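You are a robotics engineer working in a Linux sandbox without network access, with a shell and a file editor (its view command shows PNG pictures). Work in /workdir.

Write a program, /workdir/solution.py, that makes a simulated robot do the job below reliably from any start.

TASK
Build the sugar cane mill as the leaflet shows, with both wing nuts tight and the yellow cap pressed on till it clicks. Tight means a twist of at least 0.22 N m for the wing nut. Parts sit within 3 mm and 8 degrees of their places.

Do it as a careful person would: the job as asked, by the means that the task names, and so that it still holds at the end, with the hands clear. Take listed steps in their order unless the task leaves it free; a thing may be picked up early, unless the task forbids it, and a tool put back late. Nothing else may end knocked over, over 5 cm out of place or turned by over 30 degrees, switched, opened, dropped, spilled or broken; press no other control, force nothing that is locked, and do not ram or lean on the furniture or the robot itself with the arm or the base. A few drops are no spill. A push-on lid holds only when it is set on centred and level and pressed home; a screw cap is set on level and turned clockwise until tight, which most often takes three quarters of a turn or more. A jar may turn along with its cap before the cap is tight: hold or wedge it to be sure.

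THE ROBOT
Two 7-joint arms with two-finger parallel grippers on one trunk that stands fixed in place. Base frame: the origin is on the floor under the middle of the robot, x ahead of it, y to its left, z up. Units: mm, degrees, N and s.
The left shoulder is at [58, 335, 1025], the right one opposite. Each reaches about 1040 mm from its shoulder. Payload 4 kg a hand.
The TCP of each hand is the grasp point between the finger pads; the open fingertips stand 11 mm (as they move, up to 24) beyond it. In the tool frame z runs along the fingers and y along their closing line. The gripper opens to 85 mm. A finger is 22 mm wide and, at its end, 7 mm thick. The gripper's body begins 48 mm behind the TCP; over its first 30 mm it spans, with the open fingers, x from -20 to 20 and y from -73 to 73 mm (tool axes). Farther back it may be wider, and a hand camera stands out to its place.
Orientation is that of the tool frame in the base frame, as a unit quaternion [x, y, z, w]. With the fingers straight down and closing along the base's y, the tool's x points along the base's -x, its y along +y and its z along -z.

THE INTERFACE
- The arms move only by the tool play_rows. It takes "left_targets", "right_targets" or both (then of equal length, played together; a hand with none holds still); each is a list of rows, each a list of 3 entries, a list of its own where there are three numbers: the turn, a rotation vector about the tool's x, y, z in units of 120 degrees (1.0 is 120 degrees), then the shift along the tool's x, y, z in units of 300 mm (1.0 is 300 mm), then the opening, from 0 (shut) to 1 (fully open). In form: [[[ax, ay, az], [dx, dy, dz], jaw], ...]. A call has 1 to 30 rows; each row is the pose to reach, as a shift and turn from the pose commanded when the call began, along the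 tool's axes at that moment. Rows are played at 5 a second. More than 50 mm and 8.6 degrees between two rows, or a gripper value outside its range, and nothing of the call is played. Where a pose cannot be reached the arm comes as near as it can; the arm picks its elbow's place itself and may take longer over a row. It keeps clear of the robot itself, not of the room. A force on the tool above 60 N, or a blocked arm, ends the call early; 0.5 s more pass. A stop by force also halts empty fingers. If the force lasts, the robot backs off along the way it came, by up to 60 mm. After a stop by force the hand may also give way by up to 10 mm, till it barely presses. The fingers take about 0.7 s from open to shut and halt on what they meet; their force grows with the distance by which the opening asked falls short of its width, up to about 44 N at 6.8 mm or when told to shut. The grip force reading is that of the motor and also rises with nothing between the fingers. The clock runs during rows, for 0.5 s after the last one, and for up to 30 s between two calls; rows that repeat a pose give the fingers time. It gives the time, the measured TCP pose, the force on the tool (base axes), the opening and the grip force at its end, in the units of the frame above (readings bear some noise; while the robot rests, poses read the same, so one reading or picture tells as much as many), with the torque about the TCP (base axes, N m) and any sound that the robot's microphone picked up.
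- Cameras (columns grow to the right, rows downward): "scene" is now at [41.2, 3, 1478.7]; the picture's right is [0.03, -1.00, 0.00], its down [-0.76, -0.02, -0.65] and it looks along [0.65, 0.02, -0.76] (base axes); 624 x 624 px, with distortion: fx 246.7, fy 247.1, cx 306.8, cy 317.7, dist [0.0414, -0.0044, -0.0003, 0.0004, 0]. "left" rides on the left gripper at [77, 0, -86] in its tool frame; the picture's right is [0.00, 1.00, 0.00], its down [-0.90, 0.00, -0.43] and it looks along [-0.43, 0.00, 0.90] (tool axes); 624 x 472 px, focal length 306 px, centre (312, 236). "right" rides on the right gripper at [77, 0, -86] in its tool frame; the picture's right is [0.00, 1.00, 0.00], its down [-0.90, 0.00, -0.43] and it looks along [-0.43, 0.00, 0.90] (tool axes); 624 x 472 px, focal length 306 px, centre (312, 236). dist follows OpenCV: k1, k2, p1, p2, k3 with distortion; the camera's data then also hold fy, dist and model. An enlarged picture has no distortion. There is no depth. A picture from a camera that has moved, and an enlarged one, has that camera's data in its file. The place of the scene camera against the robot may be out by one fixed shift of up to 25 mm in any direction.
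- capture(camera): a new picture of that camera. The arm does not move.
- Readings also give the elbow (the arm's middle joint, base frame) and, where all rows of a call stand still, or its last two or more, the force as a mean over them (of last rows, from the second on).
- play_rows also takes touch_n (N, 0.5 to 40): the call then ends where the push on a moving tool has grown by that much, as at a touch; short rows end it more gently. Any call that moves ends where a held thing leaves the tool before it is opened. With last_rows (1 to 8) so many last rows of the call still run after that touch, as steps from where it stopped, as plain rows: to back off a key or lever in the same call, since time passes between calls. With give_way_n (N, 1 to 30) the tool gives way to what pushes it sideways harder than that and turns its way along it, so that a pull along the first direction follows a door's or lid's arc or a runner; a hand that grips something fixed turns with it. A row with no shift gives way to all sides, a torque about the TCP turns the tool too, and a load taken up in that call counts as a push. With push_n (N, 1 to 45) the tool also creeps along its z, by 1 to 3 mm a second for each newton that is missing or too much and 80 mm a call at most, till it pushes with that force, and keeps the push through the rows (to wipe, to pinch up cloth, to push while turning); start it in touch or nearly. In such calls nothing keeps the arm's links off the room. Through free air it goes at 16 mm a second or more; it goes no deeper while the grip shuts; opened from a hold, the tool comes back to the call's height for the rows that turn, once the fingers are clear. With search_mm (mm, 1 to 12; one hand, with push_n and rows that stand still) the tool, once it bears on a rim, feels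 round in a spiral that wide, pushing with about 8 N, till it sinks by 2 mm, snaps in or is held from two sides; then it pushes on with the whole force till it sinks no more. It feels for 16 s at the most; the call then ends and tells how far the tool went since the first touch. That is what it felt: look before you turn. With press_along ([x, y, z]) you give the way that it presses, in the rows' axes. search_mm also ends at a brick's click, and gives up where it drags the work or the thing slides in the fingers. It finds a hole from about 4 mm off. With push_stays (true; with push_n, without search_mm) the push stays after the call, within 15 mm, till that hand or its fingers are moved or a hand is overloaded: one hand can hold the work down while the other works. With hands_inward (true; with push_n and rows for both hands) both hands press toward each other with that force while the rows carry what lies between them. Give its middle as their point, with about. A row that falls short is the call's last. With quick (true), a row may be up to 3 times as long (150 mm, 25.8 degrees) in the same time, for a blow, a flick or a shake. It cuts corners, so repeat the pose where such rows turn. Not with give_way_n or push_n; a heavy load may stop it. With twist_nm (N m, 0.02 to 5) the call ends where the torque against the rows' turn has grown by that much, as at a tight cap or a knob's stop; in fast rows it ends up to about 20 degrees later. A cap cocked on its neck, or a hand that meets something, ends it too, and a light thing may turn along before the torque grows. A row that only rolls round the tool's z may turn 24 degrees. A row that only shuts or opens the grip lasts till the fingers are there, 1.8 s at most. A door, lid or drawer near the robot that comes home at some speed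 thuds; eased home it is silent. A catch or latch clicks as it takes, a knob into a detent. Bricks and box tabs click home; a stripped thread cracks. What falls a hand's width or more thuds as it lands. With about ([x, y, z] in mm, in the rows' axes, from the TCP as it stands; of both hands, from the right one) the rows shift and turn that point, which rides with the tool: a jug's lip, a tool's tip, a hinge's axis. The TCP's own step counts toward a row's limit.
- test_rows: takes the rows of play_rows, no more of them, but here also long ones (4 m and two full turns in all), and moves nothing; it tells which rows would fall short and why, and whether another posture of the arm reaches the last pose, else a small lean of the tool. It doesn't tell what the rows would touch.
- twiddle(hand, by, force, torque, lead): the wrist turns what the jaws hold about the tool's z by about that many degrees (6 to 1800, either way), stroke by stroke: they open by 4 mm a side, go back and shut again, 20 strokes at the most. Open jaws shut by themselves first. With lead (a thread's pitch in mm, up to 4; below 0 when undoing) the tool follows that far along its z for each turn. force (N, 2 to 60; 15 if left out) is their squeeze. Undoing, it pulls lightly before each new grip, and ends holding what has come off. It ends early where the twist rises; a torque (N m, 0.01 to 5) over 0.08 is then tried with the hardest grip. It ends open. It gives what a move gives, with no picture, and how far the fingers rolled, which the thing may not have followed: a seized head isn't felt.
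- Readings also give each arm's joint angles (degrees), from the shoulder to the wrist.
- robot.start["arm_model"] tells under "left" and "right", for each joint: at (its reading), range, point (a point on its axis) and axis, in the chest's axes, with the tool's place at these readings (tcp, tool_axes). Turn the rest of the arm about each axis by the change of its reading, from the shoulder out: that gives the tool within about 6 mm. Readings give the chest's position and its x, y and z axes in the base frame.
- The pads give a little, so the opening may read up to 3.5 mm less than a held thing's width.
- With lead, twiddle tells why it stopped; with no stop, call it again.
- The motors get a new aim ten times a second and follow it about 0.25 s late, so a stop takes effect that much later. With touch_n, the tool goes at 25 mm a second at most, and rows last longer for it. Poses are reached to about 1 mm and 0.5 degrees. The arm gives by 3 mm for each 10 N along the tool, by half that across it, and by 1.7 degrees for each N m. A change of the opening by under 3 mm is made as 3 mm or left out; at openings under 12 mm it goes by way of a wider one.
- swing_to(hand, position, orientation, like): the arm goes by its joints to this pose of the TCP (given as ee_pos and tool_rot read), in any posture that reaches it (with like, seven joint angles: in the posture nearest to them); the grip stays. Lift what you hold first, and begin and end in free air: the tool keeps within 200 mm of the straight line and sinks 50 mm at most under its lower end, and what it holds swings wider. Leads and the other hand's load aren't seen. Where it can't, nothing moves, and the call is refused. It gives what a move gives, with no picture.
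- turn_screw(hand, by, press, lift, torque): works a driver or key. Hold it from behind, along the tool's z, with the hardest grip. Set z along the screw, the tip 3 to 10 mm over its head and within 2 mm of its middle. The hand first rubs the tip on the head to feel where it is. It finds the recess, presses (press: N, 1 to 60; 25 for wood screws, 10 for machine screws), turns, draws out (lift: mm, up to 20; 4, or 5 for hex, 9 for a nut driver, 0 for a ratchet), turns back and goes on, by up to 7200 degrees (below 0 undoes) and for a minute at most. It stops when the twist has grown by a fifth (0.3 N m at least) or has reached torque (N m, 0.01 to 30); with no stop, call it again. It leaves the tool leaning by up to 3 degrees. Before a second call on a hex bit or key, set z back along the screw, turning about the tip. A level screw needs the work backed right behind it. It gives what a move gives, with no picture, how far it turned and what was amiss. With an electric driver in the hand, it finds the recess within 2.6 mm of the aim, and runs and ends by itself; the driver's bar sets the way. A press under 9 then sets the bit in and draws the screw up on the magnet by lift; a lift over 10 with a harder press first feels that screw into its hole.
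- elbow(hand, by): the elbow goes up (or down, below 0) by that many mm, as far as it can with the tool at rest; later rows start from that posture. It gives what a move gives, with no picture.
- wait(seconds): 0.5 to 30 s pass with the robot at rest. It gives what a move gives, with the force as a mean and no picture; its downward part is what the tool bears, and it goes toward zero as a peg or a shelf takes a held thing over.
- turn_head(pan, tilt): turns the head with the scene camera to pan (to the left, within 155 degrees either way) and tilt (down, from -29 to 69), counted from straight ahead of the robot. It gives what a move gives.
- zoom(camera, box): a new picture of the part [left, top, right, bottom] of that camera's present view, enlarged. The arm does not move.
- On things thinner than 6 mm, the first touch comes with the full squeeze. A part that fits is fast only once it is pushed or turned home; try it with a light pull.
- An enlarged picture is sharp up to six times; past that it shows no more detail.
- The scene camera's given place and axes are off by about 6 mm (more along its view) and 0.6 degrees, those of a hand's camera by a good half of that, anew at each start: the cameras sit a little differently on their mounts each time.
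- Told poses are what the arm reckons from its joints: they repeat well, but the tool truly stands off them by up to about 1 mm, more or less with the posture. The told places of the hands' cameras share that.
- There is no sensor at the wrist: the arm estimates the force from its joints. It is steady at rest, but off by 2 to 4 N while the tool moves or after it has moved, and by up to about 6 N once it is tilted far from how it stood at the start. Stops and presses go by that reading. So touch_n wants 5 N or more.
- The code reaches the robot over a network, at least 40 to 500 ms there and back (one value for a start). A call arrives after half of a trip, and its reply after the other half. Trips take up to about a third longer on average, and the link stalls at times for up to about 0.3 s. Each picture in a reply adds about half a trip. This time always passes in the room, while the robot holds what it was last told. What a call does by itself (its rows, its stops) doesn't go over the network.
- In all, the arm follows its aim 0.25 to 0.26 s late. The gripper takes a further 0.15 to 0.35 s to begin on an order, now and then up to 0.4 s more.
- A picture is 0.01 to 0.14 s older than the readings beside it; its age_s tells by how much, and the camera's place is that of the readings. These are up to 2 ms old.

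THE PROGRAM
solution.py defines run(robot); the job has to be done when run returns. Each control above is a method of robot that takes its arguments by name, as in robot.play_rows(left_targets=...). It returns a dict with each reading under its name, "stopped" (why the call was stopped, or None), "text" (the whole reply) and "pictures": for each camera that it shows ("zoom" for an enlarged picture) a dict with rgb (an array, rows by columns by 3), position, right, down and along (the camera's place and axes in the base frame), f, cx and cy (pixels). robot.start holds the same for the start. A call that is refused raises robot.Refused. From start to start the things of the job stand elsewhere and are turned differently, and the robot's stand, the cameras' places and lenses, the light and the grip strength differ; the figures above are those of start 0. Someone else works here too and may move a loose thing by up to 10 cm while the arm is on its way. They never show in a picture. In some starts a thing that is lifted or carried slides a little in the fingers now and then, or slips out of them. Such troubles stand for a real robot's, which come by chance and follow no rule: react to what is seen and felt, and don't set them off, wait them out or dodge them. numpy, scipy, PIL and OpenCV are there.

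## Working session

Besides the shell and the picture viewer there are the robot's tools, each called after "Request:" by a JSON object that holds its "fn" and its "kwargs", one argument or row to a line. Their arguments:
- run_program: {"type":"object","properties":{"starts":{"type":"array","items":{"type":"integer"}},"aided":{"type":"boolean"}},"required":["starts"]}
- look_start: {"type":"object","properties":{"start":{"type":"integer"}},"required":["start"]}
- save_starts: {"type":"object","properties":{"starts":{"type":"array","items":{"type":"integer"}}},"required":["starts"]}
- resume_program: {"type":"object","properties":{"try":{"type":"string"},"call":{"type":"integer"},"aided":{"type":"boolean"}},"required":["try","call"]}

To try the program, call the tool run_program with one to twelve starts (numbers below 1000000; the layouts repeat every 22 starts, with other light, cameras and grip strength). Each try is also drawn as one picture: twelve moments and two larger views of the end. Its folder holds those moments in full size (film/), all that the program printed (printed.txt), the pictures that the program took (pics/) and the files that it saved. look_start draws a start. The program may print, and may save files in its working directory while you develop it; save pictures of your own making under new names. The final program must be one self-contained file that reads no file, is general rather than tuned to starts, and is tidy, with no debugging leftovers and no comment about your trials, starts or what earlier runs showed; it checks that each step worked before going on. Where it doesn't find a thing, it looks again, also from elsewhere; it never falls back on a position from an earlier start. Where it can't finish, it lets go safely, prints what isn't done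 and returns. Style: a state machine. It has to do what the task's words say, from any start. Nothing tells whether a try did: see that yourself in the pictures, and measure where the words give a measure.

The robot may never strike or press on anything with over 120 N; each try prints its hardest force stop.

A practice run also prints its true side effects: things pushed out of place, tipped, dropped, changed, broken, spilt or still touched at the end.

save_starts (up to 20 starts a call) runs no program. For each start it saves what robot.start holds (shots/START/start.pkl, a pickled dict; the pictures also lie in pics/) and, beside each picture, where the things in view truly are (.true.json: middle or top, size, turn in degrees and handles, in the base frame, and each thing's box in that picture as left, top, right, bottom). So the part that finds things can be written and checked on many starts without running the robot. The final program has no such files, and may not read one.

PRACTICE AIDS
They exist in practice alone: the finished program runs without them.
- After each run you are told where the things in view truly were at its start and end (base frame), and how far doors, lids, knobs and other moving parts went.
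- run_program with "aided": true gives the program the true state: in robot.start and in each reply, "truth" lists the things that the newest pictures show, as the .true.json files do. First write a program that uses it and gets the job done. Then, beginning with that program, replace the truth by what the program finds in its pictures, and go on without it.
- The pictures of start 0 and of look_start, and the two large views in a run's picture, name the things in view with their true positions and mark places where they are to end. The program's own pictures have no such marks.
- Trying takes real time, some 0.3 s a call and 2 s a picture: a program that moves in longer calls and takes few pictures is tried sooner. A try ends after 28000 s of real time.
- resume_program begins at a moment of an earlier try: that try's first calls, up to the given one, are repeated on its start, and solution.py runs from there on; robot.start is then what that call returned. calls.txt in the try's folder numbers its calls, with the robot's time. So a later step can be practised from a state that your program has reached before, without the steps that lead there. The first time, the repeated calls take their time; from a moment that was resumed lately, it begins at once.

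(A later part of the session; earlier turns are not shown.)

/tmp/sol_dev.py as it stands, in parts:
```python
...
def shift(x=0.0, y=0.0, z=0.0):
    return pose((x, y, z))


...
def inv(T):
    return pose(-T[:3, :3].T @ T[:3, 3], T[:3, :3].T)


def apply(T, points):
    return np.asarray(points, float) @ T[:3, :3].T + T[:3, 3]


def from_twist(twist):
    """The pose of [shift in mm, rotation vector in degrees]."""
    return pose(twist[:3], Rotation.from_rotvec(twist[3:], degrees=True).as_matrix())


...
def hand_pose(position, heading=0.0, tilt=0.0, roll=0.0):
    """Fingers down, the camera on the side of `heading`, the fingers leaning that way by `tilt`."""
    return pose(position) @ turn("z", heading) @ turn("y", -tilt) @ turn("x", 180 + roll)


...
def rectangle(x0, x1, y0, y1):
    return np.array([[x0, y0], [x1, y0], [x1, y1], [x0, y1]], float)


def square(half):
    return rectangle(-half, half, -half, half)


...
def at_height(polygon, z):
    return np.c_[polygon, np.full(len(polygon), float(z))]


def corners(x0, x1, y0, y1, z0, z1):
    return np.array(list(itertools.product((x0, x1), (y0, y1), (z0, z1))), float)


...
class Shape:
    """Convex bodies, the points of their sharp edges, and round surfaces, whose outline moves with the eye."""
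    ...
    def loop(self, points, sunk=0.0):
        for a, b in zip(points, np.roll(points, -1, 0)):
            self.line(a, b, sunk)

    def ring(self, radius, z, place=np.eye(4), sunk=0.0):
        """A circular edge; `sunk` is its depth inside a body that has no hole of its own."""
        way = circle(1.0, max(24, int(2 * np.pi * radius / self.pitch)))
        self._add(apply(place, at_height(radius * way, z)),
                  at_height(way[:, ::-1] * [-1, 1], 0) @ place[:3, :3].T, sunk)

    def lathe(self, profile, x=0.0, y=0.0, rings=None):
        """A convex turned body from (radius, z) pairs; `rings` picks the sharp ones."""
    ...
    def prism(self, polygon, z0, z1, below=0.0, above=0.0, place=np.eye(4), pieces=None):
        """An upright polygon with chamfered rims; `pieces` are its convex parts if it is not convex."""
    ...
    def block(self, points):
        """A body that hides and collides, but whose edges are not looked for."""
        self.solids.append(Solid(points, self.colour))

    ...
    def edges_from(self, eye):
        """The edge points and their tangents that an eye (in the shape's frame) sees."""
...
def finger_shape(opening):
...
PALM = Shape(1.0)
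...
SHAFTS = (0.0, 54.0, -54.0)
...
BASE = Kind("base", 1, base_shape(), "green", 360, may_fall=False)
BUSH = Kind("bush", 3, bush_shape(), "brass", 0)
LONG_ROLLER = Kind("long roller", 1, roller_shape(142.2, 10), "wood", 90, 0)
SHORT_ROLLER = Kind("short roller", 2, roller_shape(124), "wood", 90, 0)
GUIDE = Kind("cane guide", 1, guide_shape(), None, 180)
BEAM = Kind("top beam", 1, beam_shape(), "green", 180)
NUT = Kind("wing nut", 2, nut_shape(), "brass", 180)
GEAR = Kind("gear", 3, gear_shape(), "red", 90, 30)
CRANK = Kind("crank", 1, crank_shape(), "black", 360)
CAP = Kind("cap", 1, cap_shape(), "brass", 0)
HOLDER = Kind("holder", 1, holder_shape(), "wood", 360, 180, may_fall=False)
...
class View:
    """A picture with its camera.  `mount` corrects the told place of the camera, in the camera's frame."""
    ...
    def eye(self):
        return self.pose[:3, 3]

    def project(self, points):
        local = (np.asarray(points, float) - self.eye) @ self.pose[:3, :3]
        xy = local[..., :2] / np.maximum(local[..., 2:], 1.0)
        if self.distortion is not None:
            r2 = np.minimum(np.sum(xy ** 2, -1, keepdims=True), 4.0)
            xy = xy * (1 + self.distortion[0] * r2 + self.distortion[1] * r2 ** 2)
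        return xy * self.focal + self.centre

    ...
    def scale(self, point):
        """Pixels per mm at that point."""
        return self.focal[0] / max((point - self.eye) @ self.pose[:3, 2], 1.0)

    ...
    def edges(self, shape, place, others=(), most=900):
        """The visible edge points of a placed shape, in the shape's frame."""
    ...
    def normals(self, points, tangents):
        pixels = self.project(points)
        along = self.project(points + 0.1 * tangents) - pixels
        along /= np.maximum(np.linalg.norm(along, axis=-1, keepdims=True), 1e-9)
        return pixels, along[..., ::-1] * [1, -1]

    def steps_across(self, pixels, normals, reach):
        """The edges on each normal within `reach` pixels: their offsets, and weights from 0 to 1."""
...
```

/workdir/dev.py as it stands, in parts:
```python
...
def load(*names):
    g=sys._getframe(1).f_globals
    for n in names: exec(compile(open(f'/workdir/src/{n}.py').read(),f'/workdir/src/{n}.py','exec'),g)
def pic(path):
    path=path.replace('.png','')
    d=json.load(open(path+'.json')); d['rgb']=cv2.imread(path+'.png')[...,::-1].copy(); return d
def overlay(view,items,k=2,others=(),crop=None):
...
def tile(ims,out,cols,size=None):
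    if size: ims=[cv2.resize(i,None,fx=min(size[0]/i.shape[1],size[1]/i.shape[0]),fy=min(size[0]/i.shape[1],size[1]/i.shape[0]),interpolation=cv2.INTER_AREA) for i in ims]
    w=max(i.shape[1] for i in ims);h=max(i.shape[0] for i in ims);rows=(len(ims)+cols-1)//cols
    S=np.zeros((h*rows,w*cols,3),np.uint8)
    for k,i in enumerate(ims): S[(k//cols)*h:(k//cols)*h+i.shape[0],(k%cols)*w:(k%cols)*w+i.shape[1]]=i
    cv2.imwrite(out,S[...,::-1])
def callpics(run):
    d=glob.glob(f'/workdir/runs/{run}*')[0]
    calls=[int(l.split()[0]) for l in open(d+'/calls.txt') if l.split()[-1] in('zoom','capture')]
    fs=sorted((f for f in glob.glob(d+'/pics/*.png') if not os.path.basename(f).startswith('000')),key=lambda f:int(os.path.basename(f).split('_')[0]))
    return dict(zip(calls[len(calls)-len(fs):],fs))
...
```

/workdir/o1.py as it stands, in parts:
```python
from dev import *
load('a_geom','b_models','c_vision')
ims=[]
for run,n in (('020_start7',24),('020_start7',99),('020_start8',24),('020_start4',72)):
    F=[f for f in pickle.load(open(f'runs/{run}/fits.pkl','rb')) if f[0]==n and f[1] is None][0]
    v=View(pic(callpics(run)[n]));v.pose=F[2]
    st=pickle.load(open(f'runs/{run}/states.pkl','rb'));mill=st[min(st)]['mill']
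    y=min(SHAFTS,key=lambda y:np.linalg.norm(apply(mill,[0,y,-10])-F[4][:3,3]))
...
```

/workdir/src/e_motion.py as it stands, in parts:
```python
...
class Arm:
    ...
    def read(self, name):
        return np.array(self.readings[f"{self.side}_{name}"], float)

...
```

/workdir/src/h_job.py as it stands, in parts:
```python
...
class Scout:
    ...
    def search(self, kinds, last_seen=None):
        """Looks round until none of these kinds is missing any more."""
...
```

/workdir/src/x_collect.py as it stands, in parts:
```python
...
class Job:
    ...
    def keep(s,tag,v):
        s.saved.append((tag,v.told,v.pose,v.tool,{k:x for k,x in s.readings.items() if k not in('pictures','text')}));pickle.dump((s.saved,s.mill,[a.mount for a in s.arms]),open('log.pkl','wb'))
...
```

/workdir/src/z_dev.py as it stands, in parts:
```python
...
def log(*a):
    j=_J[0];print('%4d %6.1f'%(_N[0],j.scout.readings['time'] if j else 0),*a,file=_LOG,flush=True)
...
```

View /tmp/a.png

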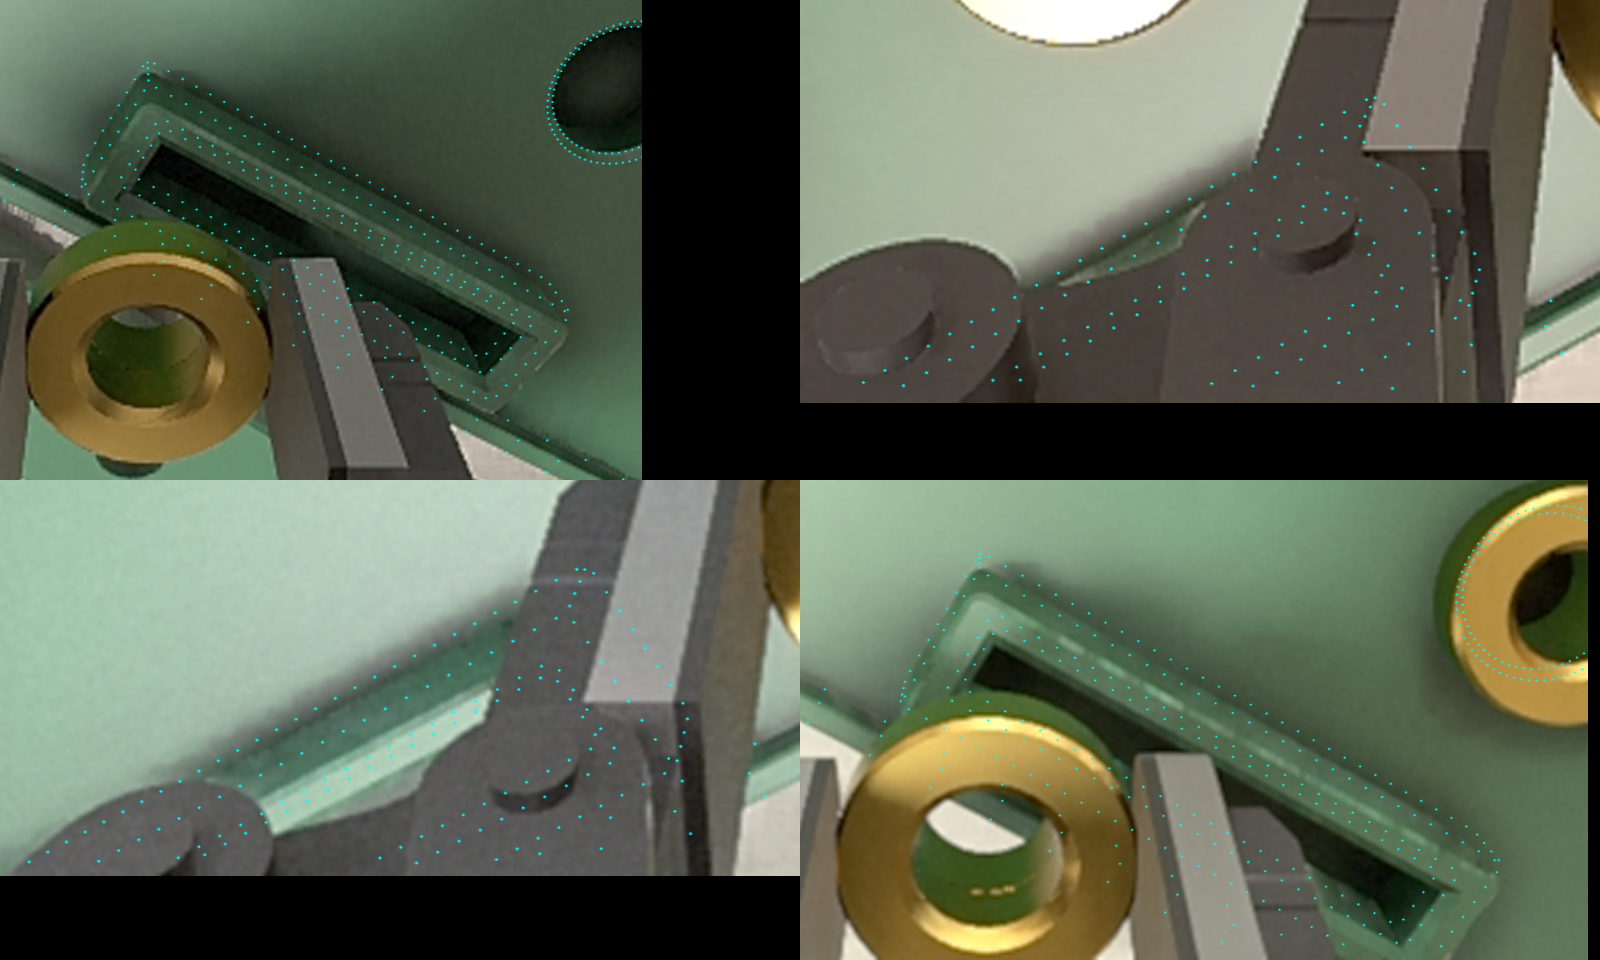

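```bash
cd /workdir && cat > cal.py <<'E'
from dev import *
load('a_geom','b_models','c_vision')
def alledges(shape,eye):
    sol=shape.solids;shape.solids=[];p,t=shape.edges_from(eye);shape.solids=sol;return p,t
def bundle(build,P,names,obs,sig=[3,3,3,.3,.3,3],widths=(1.2,.8,.5,.3,.2,.15)):
    """obs: list of [view,pose,others]"""
    for w in widths:
        S=build(P);D=[build({**P,n:P[n]+1e-3}) for n in names];A=np.eye(len(names))*0.5;b=np.zeros(len(names));keep=[];sc=[]
        for o in obs:
            v,T,oth=o[:3];eye=apply(inv(T),v.eye);p,t=alledges(S,eye);pv,_=v.edges(S,T,oth,99999)
            vis=np.isin(p@[1,np.pi,np.e],pv@[1,np.pi,np.e])
            if vis.sum()<30: continue
            px,n=v.normals(apply(T,p[vis]),t[vis]@T[:3,:3].T);s=v.scale(T[:3,3]);bl=max(w*s,.8)
            off,wt=v.steps_across(px,n,int(3*bl)+2);L=wt*np.exp(-.5*(off/bl)**2);i=np.arange(len(off)),L.argmax(1);r=off[i]/s;W=L[i]*min(1,200/len(r))/.3**2;sc.append(L[i].mean())
            Jp=np.stack([np.sum((v.project(apply(T@from_twist(.01*d),p[vis]))-px)*n,1)/.01/s for d in np.eye(6)],1)
            Jq=[]
            for d in D:
                q=alledges(d,eye)[0];Jq.append(np.sum((v.project(apply(T,q[vis]))-px)*n,1)/1e-3/s if len(q)==len(p) else 0*r)
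            Jq=np.stack(Jq,1);H=Jp.T@(Jp*W[:,None])+np.diag(1/np.maximum(o[3] if len(o)>3 else sig,1e-3)**2);C=Jp.T@(Jq*W[:,None]);g=Jp.T@(W*r)
            A+=Jq.T@(Jq*W[:,None])-C.T@np.linalg.solve(H,C);b+=Jq.T@(W*r)-C.T@np.linalg.solve(H,g);keep.append((o,H,C,g))
        d=np.linalg.solve(A,b)
        for o,H,C,g in keep: o[1]=o[1]@from_twist(np.linalg.solve(H,g-C@d))
        for n,x in zip(names,d): P[n]=round(P[n]+x,3)
    print({n:round(float(P[n]),2) for n in names},'score %.3f'%np.mean(sc),len(keep));return P
def fits(run):
    d=glob.glob(f'runs/{run}*')[0];P=callpics(run)
    return [(f,P[f[0]]) for f in pickle.load(open(d+'/fits.pkl','rb')) if f[0] in P]
def view_of(f,path,w=30):
    v=View(pic(path));v.pose=f[2];v.blockers=[(finger_shape(w),f[3]),(PALM,f[3])];return v
E
cat > c1.py <<'E'
exec(open('cal.py').read())
def build(P):
    s=Shape(1.0)
    s.block(corners(-60.2,60.2,-143,143,-40,0))
    for y in SHAFTS:
        s.ring(11.5,0,shift(0,y));s.ring(10.3,-1.2,shift(0,y),sunk=1.2)
    s.pitch=1.57;c=(P['x'],P['y'])
    s.prism(rectangle(-P['ax'],P['ax'],-P['ay'],P['ay'])+c,0,P['H'])
    s.loop(at_height(rectangle(-P['bx'],P['bx'],-P['by'],P['by'])+c,P['H']))
    s.loop(at_height(rectangle(-P['cx'],P['cx'],-P['cy'],P['cy'])+c,P['H']-P['d']),sunk=1.5)
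    return s
obs=[]
for run in ['020_start%d'%k for k in(0,1,2,4,5,7,8,9)]:
    st=pickle.load(open(f'runs/{run}/states.pkl','rb'));mill=st[min(st)]['mill']
    for f,path in fits(run):
        if f[0]<85 and f[1]=='bush' and np.linalg.norm(apply(inv(mill),f[4][:3,3])[[0,2]]-[0,-10])<4 or f[1] is None and f[0]<80 and abs(apply(inv(mill),f[4][:3,3])[2]+10)<4:
            y=min(SHAFTS,key=lambda y:np.linalg.norm(apply(mill,[0,y,-10])-f[4][:3,3]))
            if f[1]: continue
            v=view_of(f,path);s=st[max(k for k in st if k<f[0])]
            oth=[(BUSH.shape,p) for n,p,k in s['things'] if n=='bush' and k is not None]+[(BUSH.shape,f[3]@inv(hand_pose((0,0,14.5),0,10)@shift(0,0,-20)))]
            obs.append([v,f[4]@shift(0,-y,10),oth])
for H in (10,12,14):
    P=dict(x=-42,y=27,ax=9.7,ay=38.15,H=H,bx=6.1,by=34.15,cx=4.5,cy=32.6,d=1.5);o=[list(x) for x in obs]
    bundle(build,P,list(P),o,[3,3,1,.1,.1,1],(1.2,1,.8,.6,.5,.4,.3,.2,.15))
ims=[]
for v,m,_ in o:
    im=overlay(v,[(build(P),m)],k=4);c=(v.project(apply(m,corners(-62,-25,-18,72,0,14)))*4).astype(int);lo=np.maximum(c.min(0),0);hi=c.max(0)
    if len(v.edges(build(P),m)[0])>480: ims.append(im[lo[1]:hi[1],lo[0]:hi[0]])
tile(ims[:4],'/tmp/a.png',2,(800,480))
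E
python c1.py
```

```text
{'x': -41.64, 'y': 26.89, 'ax': 8.84, 'ay': 37.78, 'H': 11.93, 'bx': 5.05, 'by': 33.55, 'cx': 3.54, 'cy': 32.1, 'd': 1.45} score 0.793 24
{'x': -42.16, 'y': 26.98, 'ax': 9.5, 'ay': 37.74, 'H': 13.3, 'bx': 5.98, 'by': 34.15, 'cx': 5.09, 'cy': 32.4, 'd': 2.59} score 0.811 24
{'x': -42.18, 'y': 27.06, 'ax': 9.54, 'ay': 37.91, 'H': 13.19, 'bx': 6.02, 'by': 34.13, 'cx': 4.51, 'cy': 32.5, 'd': 1.23} score 0.842 24
```

View /tmp/a.png

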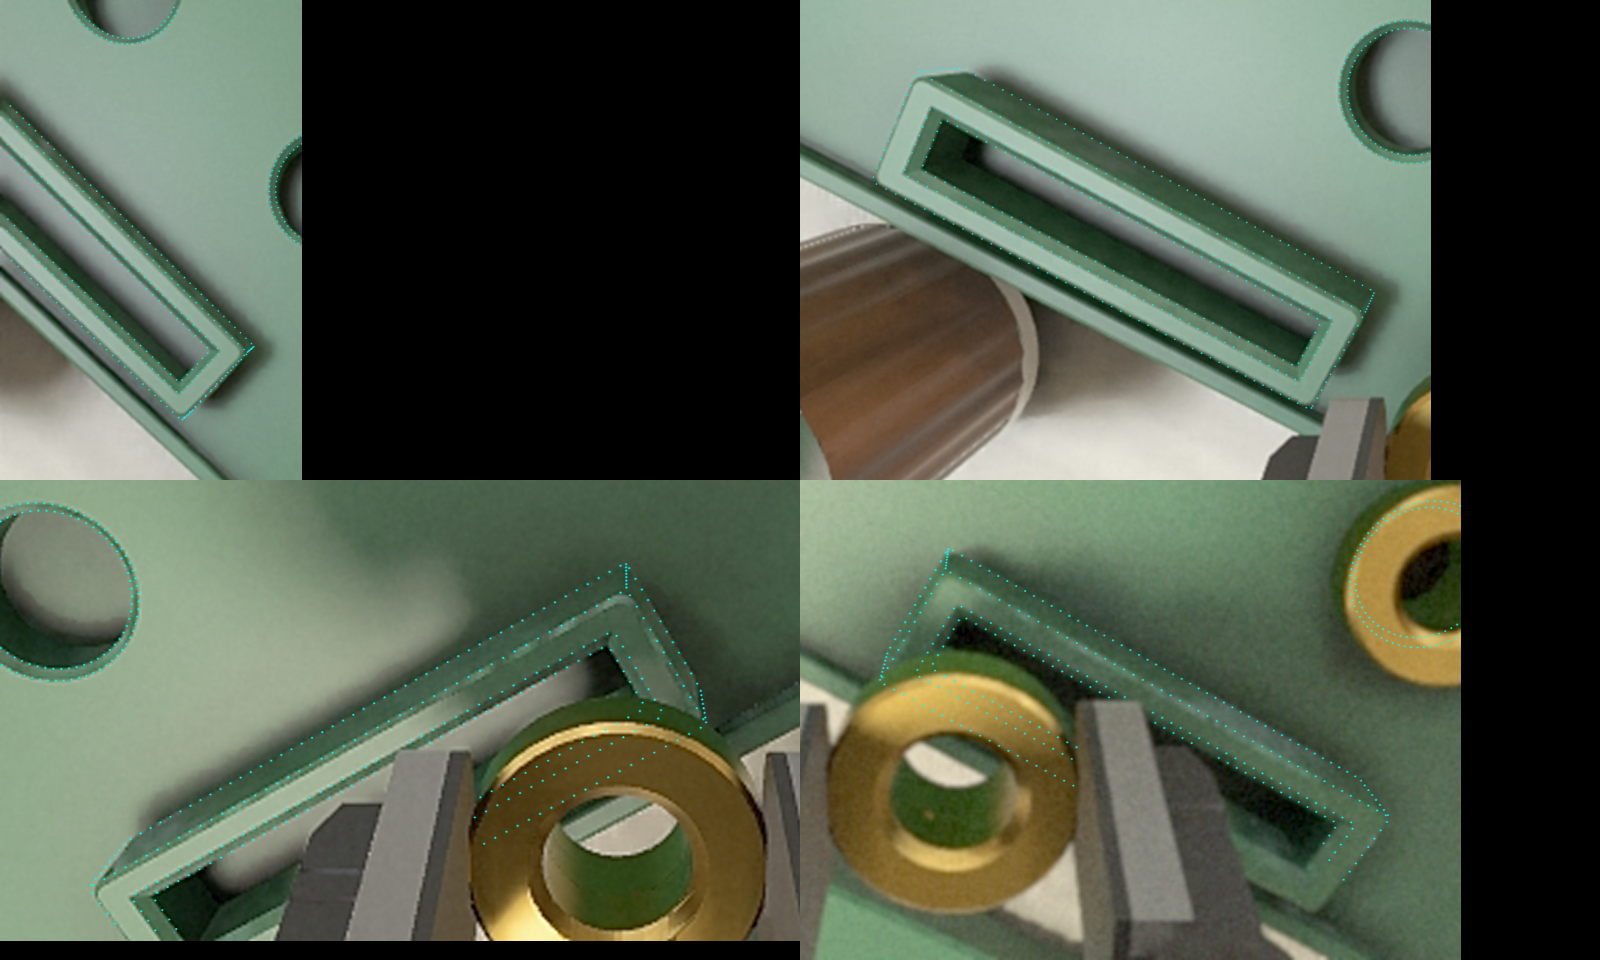

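```bash
cd /workdir && cat > c2.py <<'E'
exec(open('cal.py').read())
import re,sys
RUNS=['020_start%d'%k for k in(0,1,2,4,5,7,8,9)]+['017']
def gather(name,most=40,minscore=0.6):
    obs=[]
    for run in RUNS:
        d=glob.glob(f'runs/{run}*')[0];st=pickle.load(open(d+'/states.pkl','rb'))
        W={}
        for l in open(d+'/log.txt'):
            m=re.search(r'^ *(\d+) .* ([lr]) play_.* w([\d.]+)',l)
            if m: W[int(m.group(1))]=float(m.group(3))
        best={}
        for f,path in fits(run):
            if f[1]==name and f[5]>minscore and (f[0] not in best or f[5]>best[f[0]][0][5]): best[f[0]]=(f,path)
        for f,path in best.values():
            s=st[max(k for k in st if k<=f[0])];v=view_of(f,path,round(W[max(k for k in W if k<f[0])]))
            K={k.name:k for k in (BUSH,LONG_ROLLER,SHORT_ROLLER,GUIDE,BEAM,NUT,GEAR,CRANK,CAP,HOLDER)}
            oth=[(BASE.shape,s['mill'])]+[(K[n].shape,p) for n,p,k in s['things'] if k is not None]
            obs.append([v,f[4],oth,np.array([3,3,3,2,2,3.])])
    return [obs[i] for i in np.unique(np.linspace(0,len(obs)-1,most).astype(int))]
def sheet(obs,S,n=6):
    tile([overlay(o[0],[(S,o[1])],k=2 if o[0].focal[0]>400 else 5,others=o[2],crop=15) for o in [obs[i] for i in np.linspace(0,len(obs)-1,n).astype(int)]],'/tmp/a.png',3,(540,480))
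def crank(P):
    s=Shape(0.91);R,H,c=P['R'],P['H'],P['c']
    s.lathe([(R-c,0),(R,c),(R,H-c),(R-c,H)]);s.loop(at_height(square(P['q']),H));s.pitch=1.83;w=P['w'];L=P['L']
    s.prism(np.array([[P['x0'],-w],[L-P['e'],-w],[L,P['e']-w],[L,w-P['e']],[L-P['e'],w],[P['x0'],w]]),P['z0'],P['z1'],P['b'],P['b'])
    s.lathe([(P['r0'],P['z1']),(P['r1'],P['h1']),(P['r2'],69),(P['r2']-1,70)],P['X'],0,rings=[0,3]);return s
def roller(P):
    s=Shape(1.03)
    s.lathe([(P['t'],0),(7,P['th']),(7,P['a'])],rings=[0,1]);s.pitch=2.03
    s.lathe([(24.6,P['a']),(25,P['a']+.4),(25,P['a2'])],rings=[1,2]);s.lathe([(25,P['b2']),(25,P['b']-.4),(24.6,P['b'])]);s.lathe([(25,P['a2']),(25,P['b2'])],rings=[]);s.pitch=.71
    s.lathe([(P['j'],P['b']),(P['j'],P['c']-P['cc']),(P['j']-P['cc'],P['c'])]);s.prism(square(P['q']),P['c'],P['T'],above=P['qc'])
    if 'pin' in P: s.lathe([(P['p'],P['T']),(P['p'],P['pin']-P['pc']),(P['p']-P['pc'],P['pin'])])
    return s
if __name__=='__main__':
  if sys.argv[1]=='crank':
    obs=gather('crank');P=dict(R=13,H=16,c=.7,q=5.15,w=7.5,L=98,e=4,x0=10.5,z0=4,z1=12,b=.7,r0=7.5,r1=11,h1=55,r2=9.1,X=88)
    bundle(crank,P,[],obs,widths=(.3,.15)) if 0 else 0
    bundle(crank,P,[k for k in P if k not in('x0','X')],obs,widths=(1,.8,.6,.5,.4,.3,.2,.15));sheet(obs,crank(P))
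  else:
    P=dict(t=5.2,th=1.8,a=15.6,a2=21.6,b2=80.6,b=86.6,j=7,c=102.7,cc=1.35,q=4.65,T=124,qc=1.35)
    if sys.argv[1]=='long': P.update(T=142.2,p=3.3,pin=152.2,pc=1)
    obs=gather(sys.argv[1]+' roller');bundle(roller,P,[k for k in P if k not in('t','th','b')],obs,widths=(1,.8,.6,.5,.4,.3,.2,.15));sheet(obs,roller(P))
E
python c2.py long; python c2.py short; python c2.py crank; python - <<'E'
import json
for t in json.load(open('/workdir/shots/0/pics/000_scene.true.json')) if 1 else 0:
    print(t if isinstance(t,str) else {k:v for k,v in t.items() if k in('name','size')},end='; ')
E
```

```text
time_s; things; Traceback (most recent call last):
  File "/workdir/c2.py", line 43, in <module>
    obs=gather(sys.argv[1]+' roller');bundle(roller,P,[k for k in P if k not in('t','th','b')],obs,widths=(1,.8,.6,.5,.4,.3,.2,.15));sheet(obs,roller(P))
                                      ~~~~~~^^^^^^^^^^^^^^^^^^^^^^^^^^^^^^^^^^^^^^^^^^^^^^^^^^^^^^^^^^^^^^^^^^^^^^^^^^^^^^^^^^^^^^^^
  File "<string>", line 8, in bundle
  File "/workdir/c2.py", line 32, in roller
    s.lathe([(P['j'],P['b']),(P['j'],P['c']-P['cc']),(P['j']-P['cc'],P['c'])]);s.prism(square(P['q']),P['c'],P['T'],above=P['qc'])
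                                                                               ~~~~~~~^^^^^^^^^^^^^^^^^^^^^^^^^^^^^^^^^^^^^^^^^^^^
  File "/workdir/src/a_geom.py", line 220, in prism
    for layer in layers(polygon):
                 ~~~~~~^^^^^^^^^
  File "/workdir/src/a_geom.py", line 217, in layers
    steps = [(below, z0)] + [(0, z0 + below)] * (below > 0) + [(0, z1 - above)] * (above > 0) + [(above, z1)]
                                                              ~~~~~~~~~~~~~~~~~~^~~~~~~~~~~~~
TypeError: can't multiply sequence by non-int of type 'numpy.bool'
Traceback (most recent call last):
  File "/workdir/c2.py", line 43, in <module>
    obs=gather(sys.argv[1]+' roller');bundle(roller,P,[k for k in P if k not in('t','th','b')],obs,widths=(1,.8,.6,.5,.4,.3,.2,.15));sheet(obs,roller(P))
                                      ~~~~~~^^^^^^^^^^^^^^^^^^^^^^^^^^^^^^^^^^^^^^^^^^^^^^^^^^^^^^^^^^^^^^^^^^^^^^^^^^^^^^^^^^^^^^^^
  File "<string>", line 8, in bundle
  File "/workdir/c2.py", line 32, in roller
    s.lathe([(P['j'],P['b']),(P['j'],P['c']-P['cc']),(P['j']-P['cc'],P['c'])]);s.prism(square(P['q']),P['c'],P['T'],above=P['qc'])
                                                                               ~~~~~~~^^^^^^^^^^^^^^^^^^^^^^^^^^^^^^^^^^^^^^^^^^^^
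  File "/workdir/src/a_geom.py", line 220, in prism
    for layer in layers(polygon):
                 ~~~~~~^^^^^^^^^
  File "/workdir/src/a_geom.py", line 217, in layers
    steps = [(below, z0)] + [(0, z0 + below)] * (below > 0) + [(0, z1 - above)] * (above > 0) + [(above, z1)]
                                                              ~~~~~~~~~~~~~~~~~~^~~~~~~~~~~~~
TypeError: can't multiply sequence by non-int of type 'numpy.bool'
Traceback (most recent call last):
  File "/workdir/c2.py", line 39, in <module>
    bundle(crank,P,[k for k in P if k not in('x0','X')],obs,widths=(1,.8,.6,.5,.4,.3,.2,.15));sheet(obs,crank(P))
    ~~~~~~^^^^^^^^^^^^^^^^^^^^^^^^^^^^^^^^^^^^^^^^^^^^^^^^^^^^^^^^^^^^^^^^^^^^^^^^^^^^^^^^^^^
  File "<string>", line 8, in bundle
  File "/workdir/c2.py", line 26, in crank
    s.prism(np.array([[P['x0'],-w],[L-P['e'],-w],[L,P['e']-w],[L,w-P['e']],[L-P['e'],w],[P['x0'],w]]),P['z0'],P['z1'],P['b'],P['b'])
    ~~~~~~~^^^^^^^^^^^^^^^^^^^^^^^^^^^^^^^^^^^^^^^^^^^^^^^^^^^^^^^^^^^^^^^^^^^^^^^^^^^^^^^^^^^^^^^^^^^^^^^^^^^^^^^^^^^^^^^^^^^^^^^^^
  File "/workdir/src/a_geom.py", line 220, in prism
    for layer in layers(polygon):
                 ~~~~~~^^^^^^^^^
  File "/workdir/src/a_geom.py", line 217, in layers
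    steps = [(below, z0)] + [(0, z0 + below)] * (below > 0) + [(0, z1 - above)] * (above > 0) + [(above, z1)]
                            ~~~~~~~~~~~~~~~~~~^~~~~~~~~~~~~
TypeError: can't multiply sequence by non-int of type 'numpy.bool'
```

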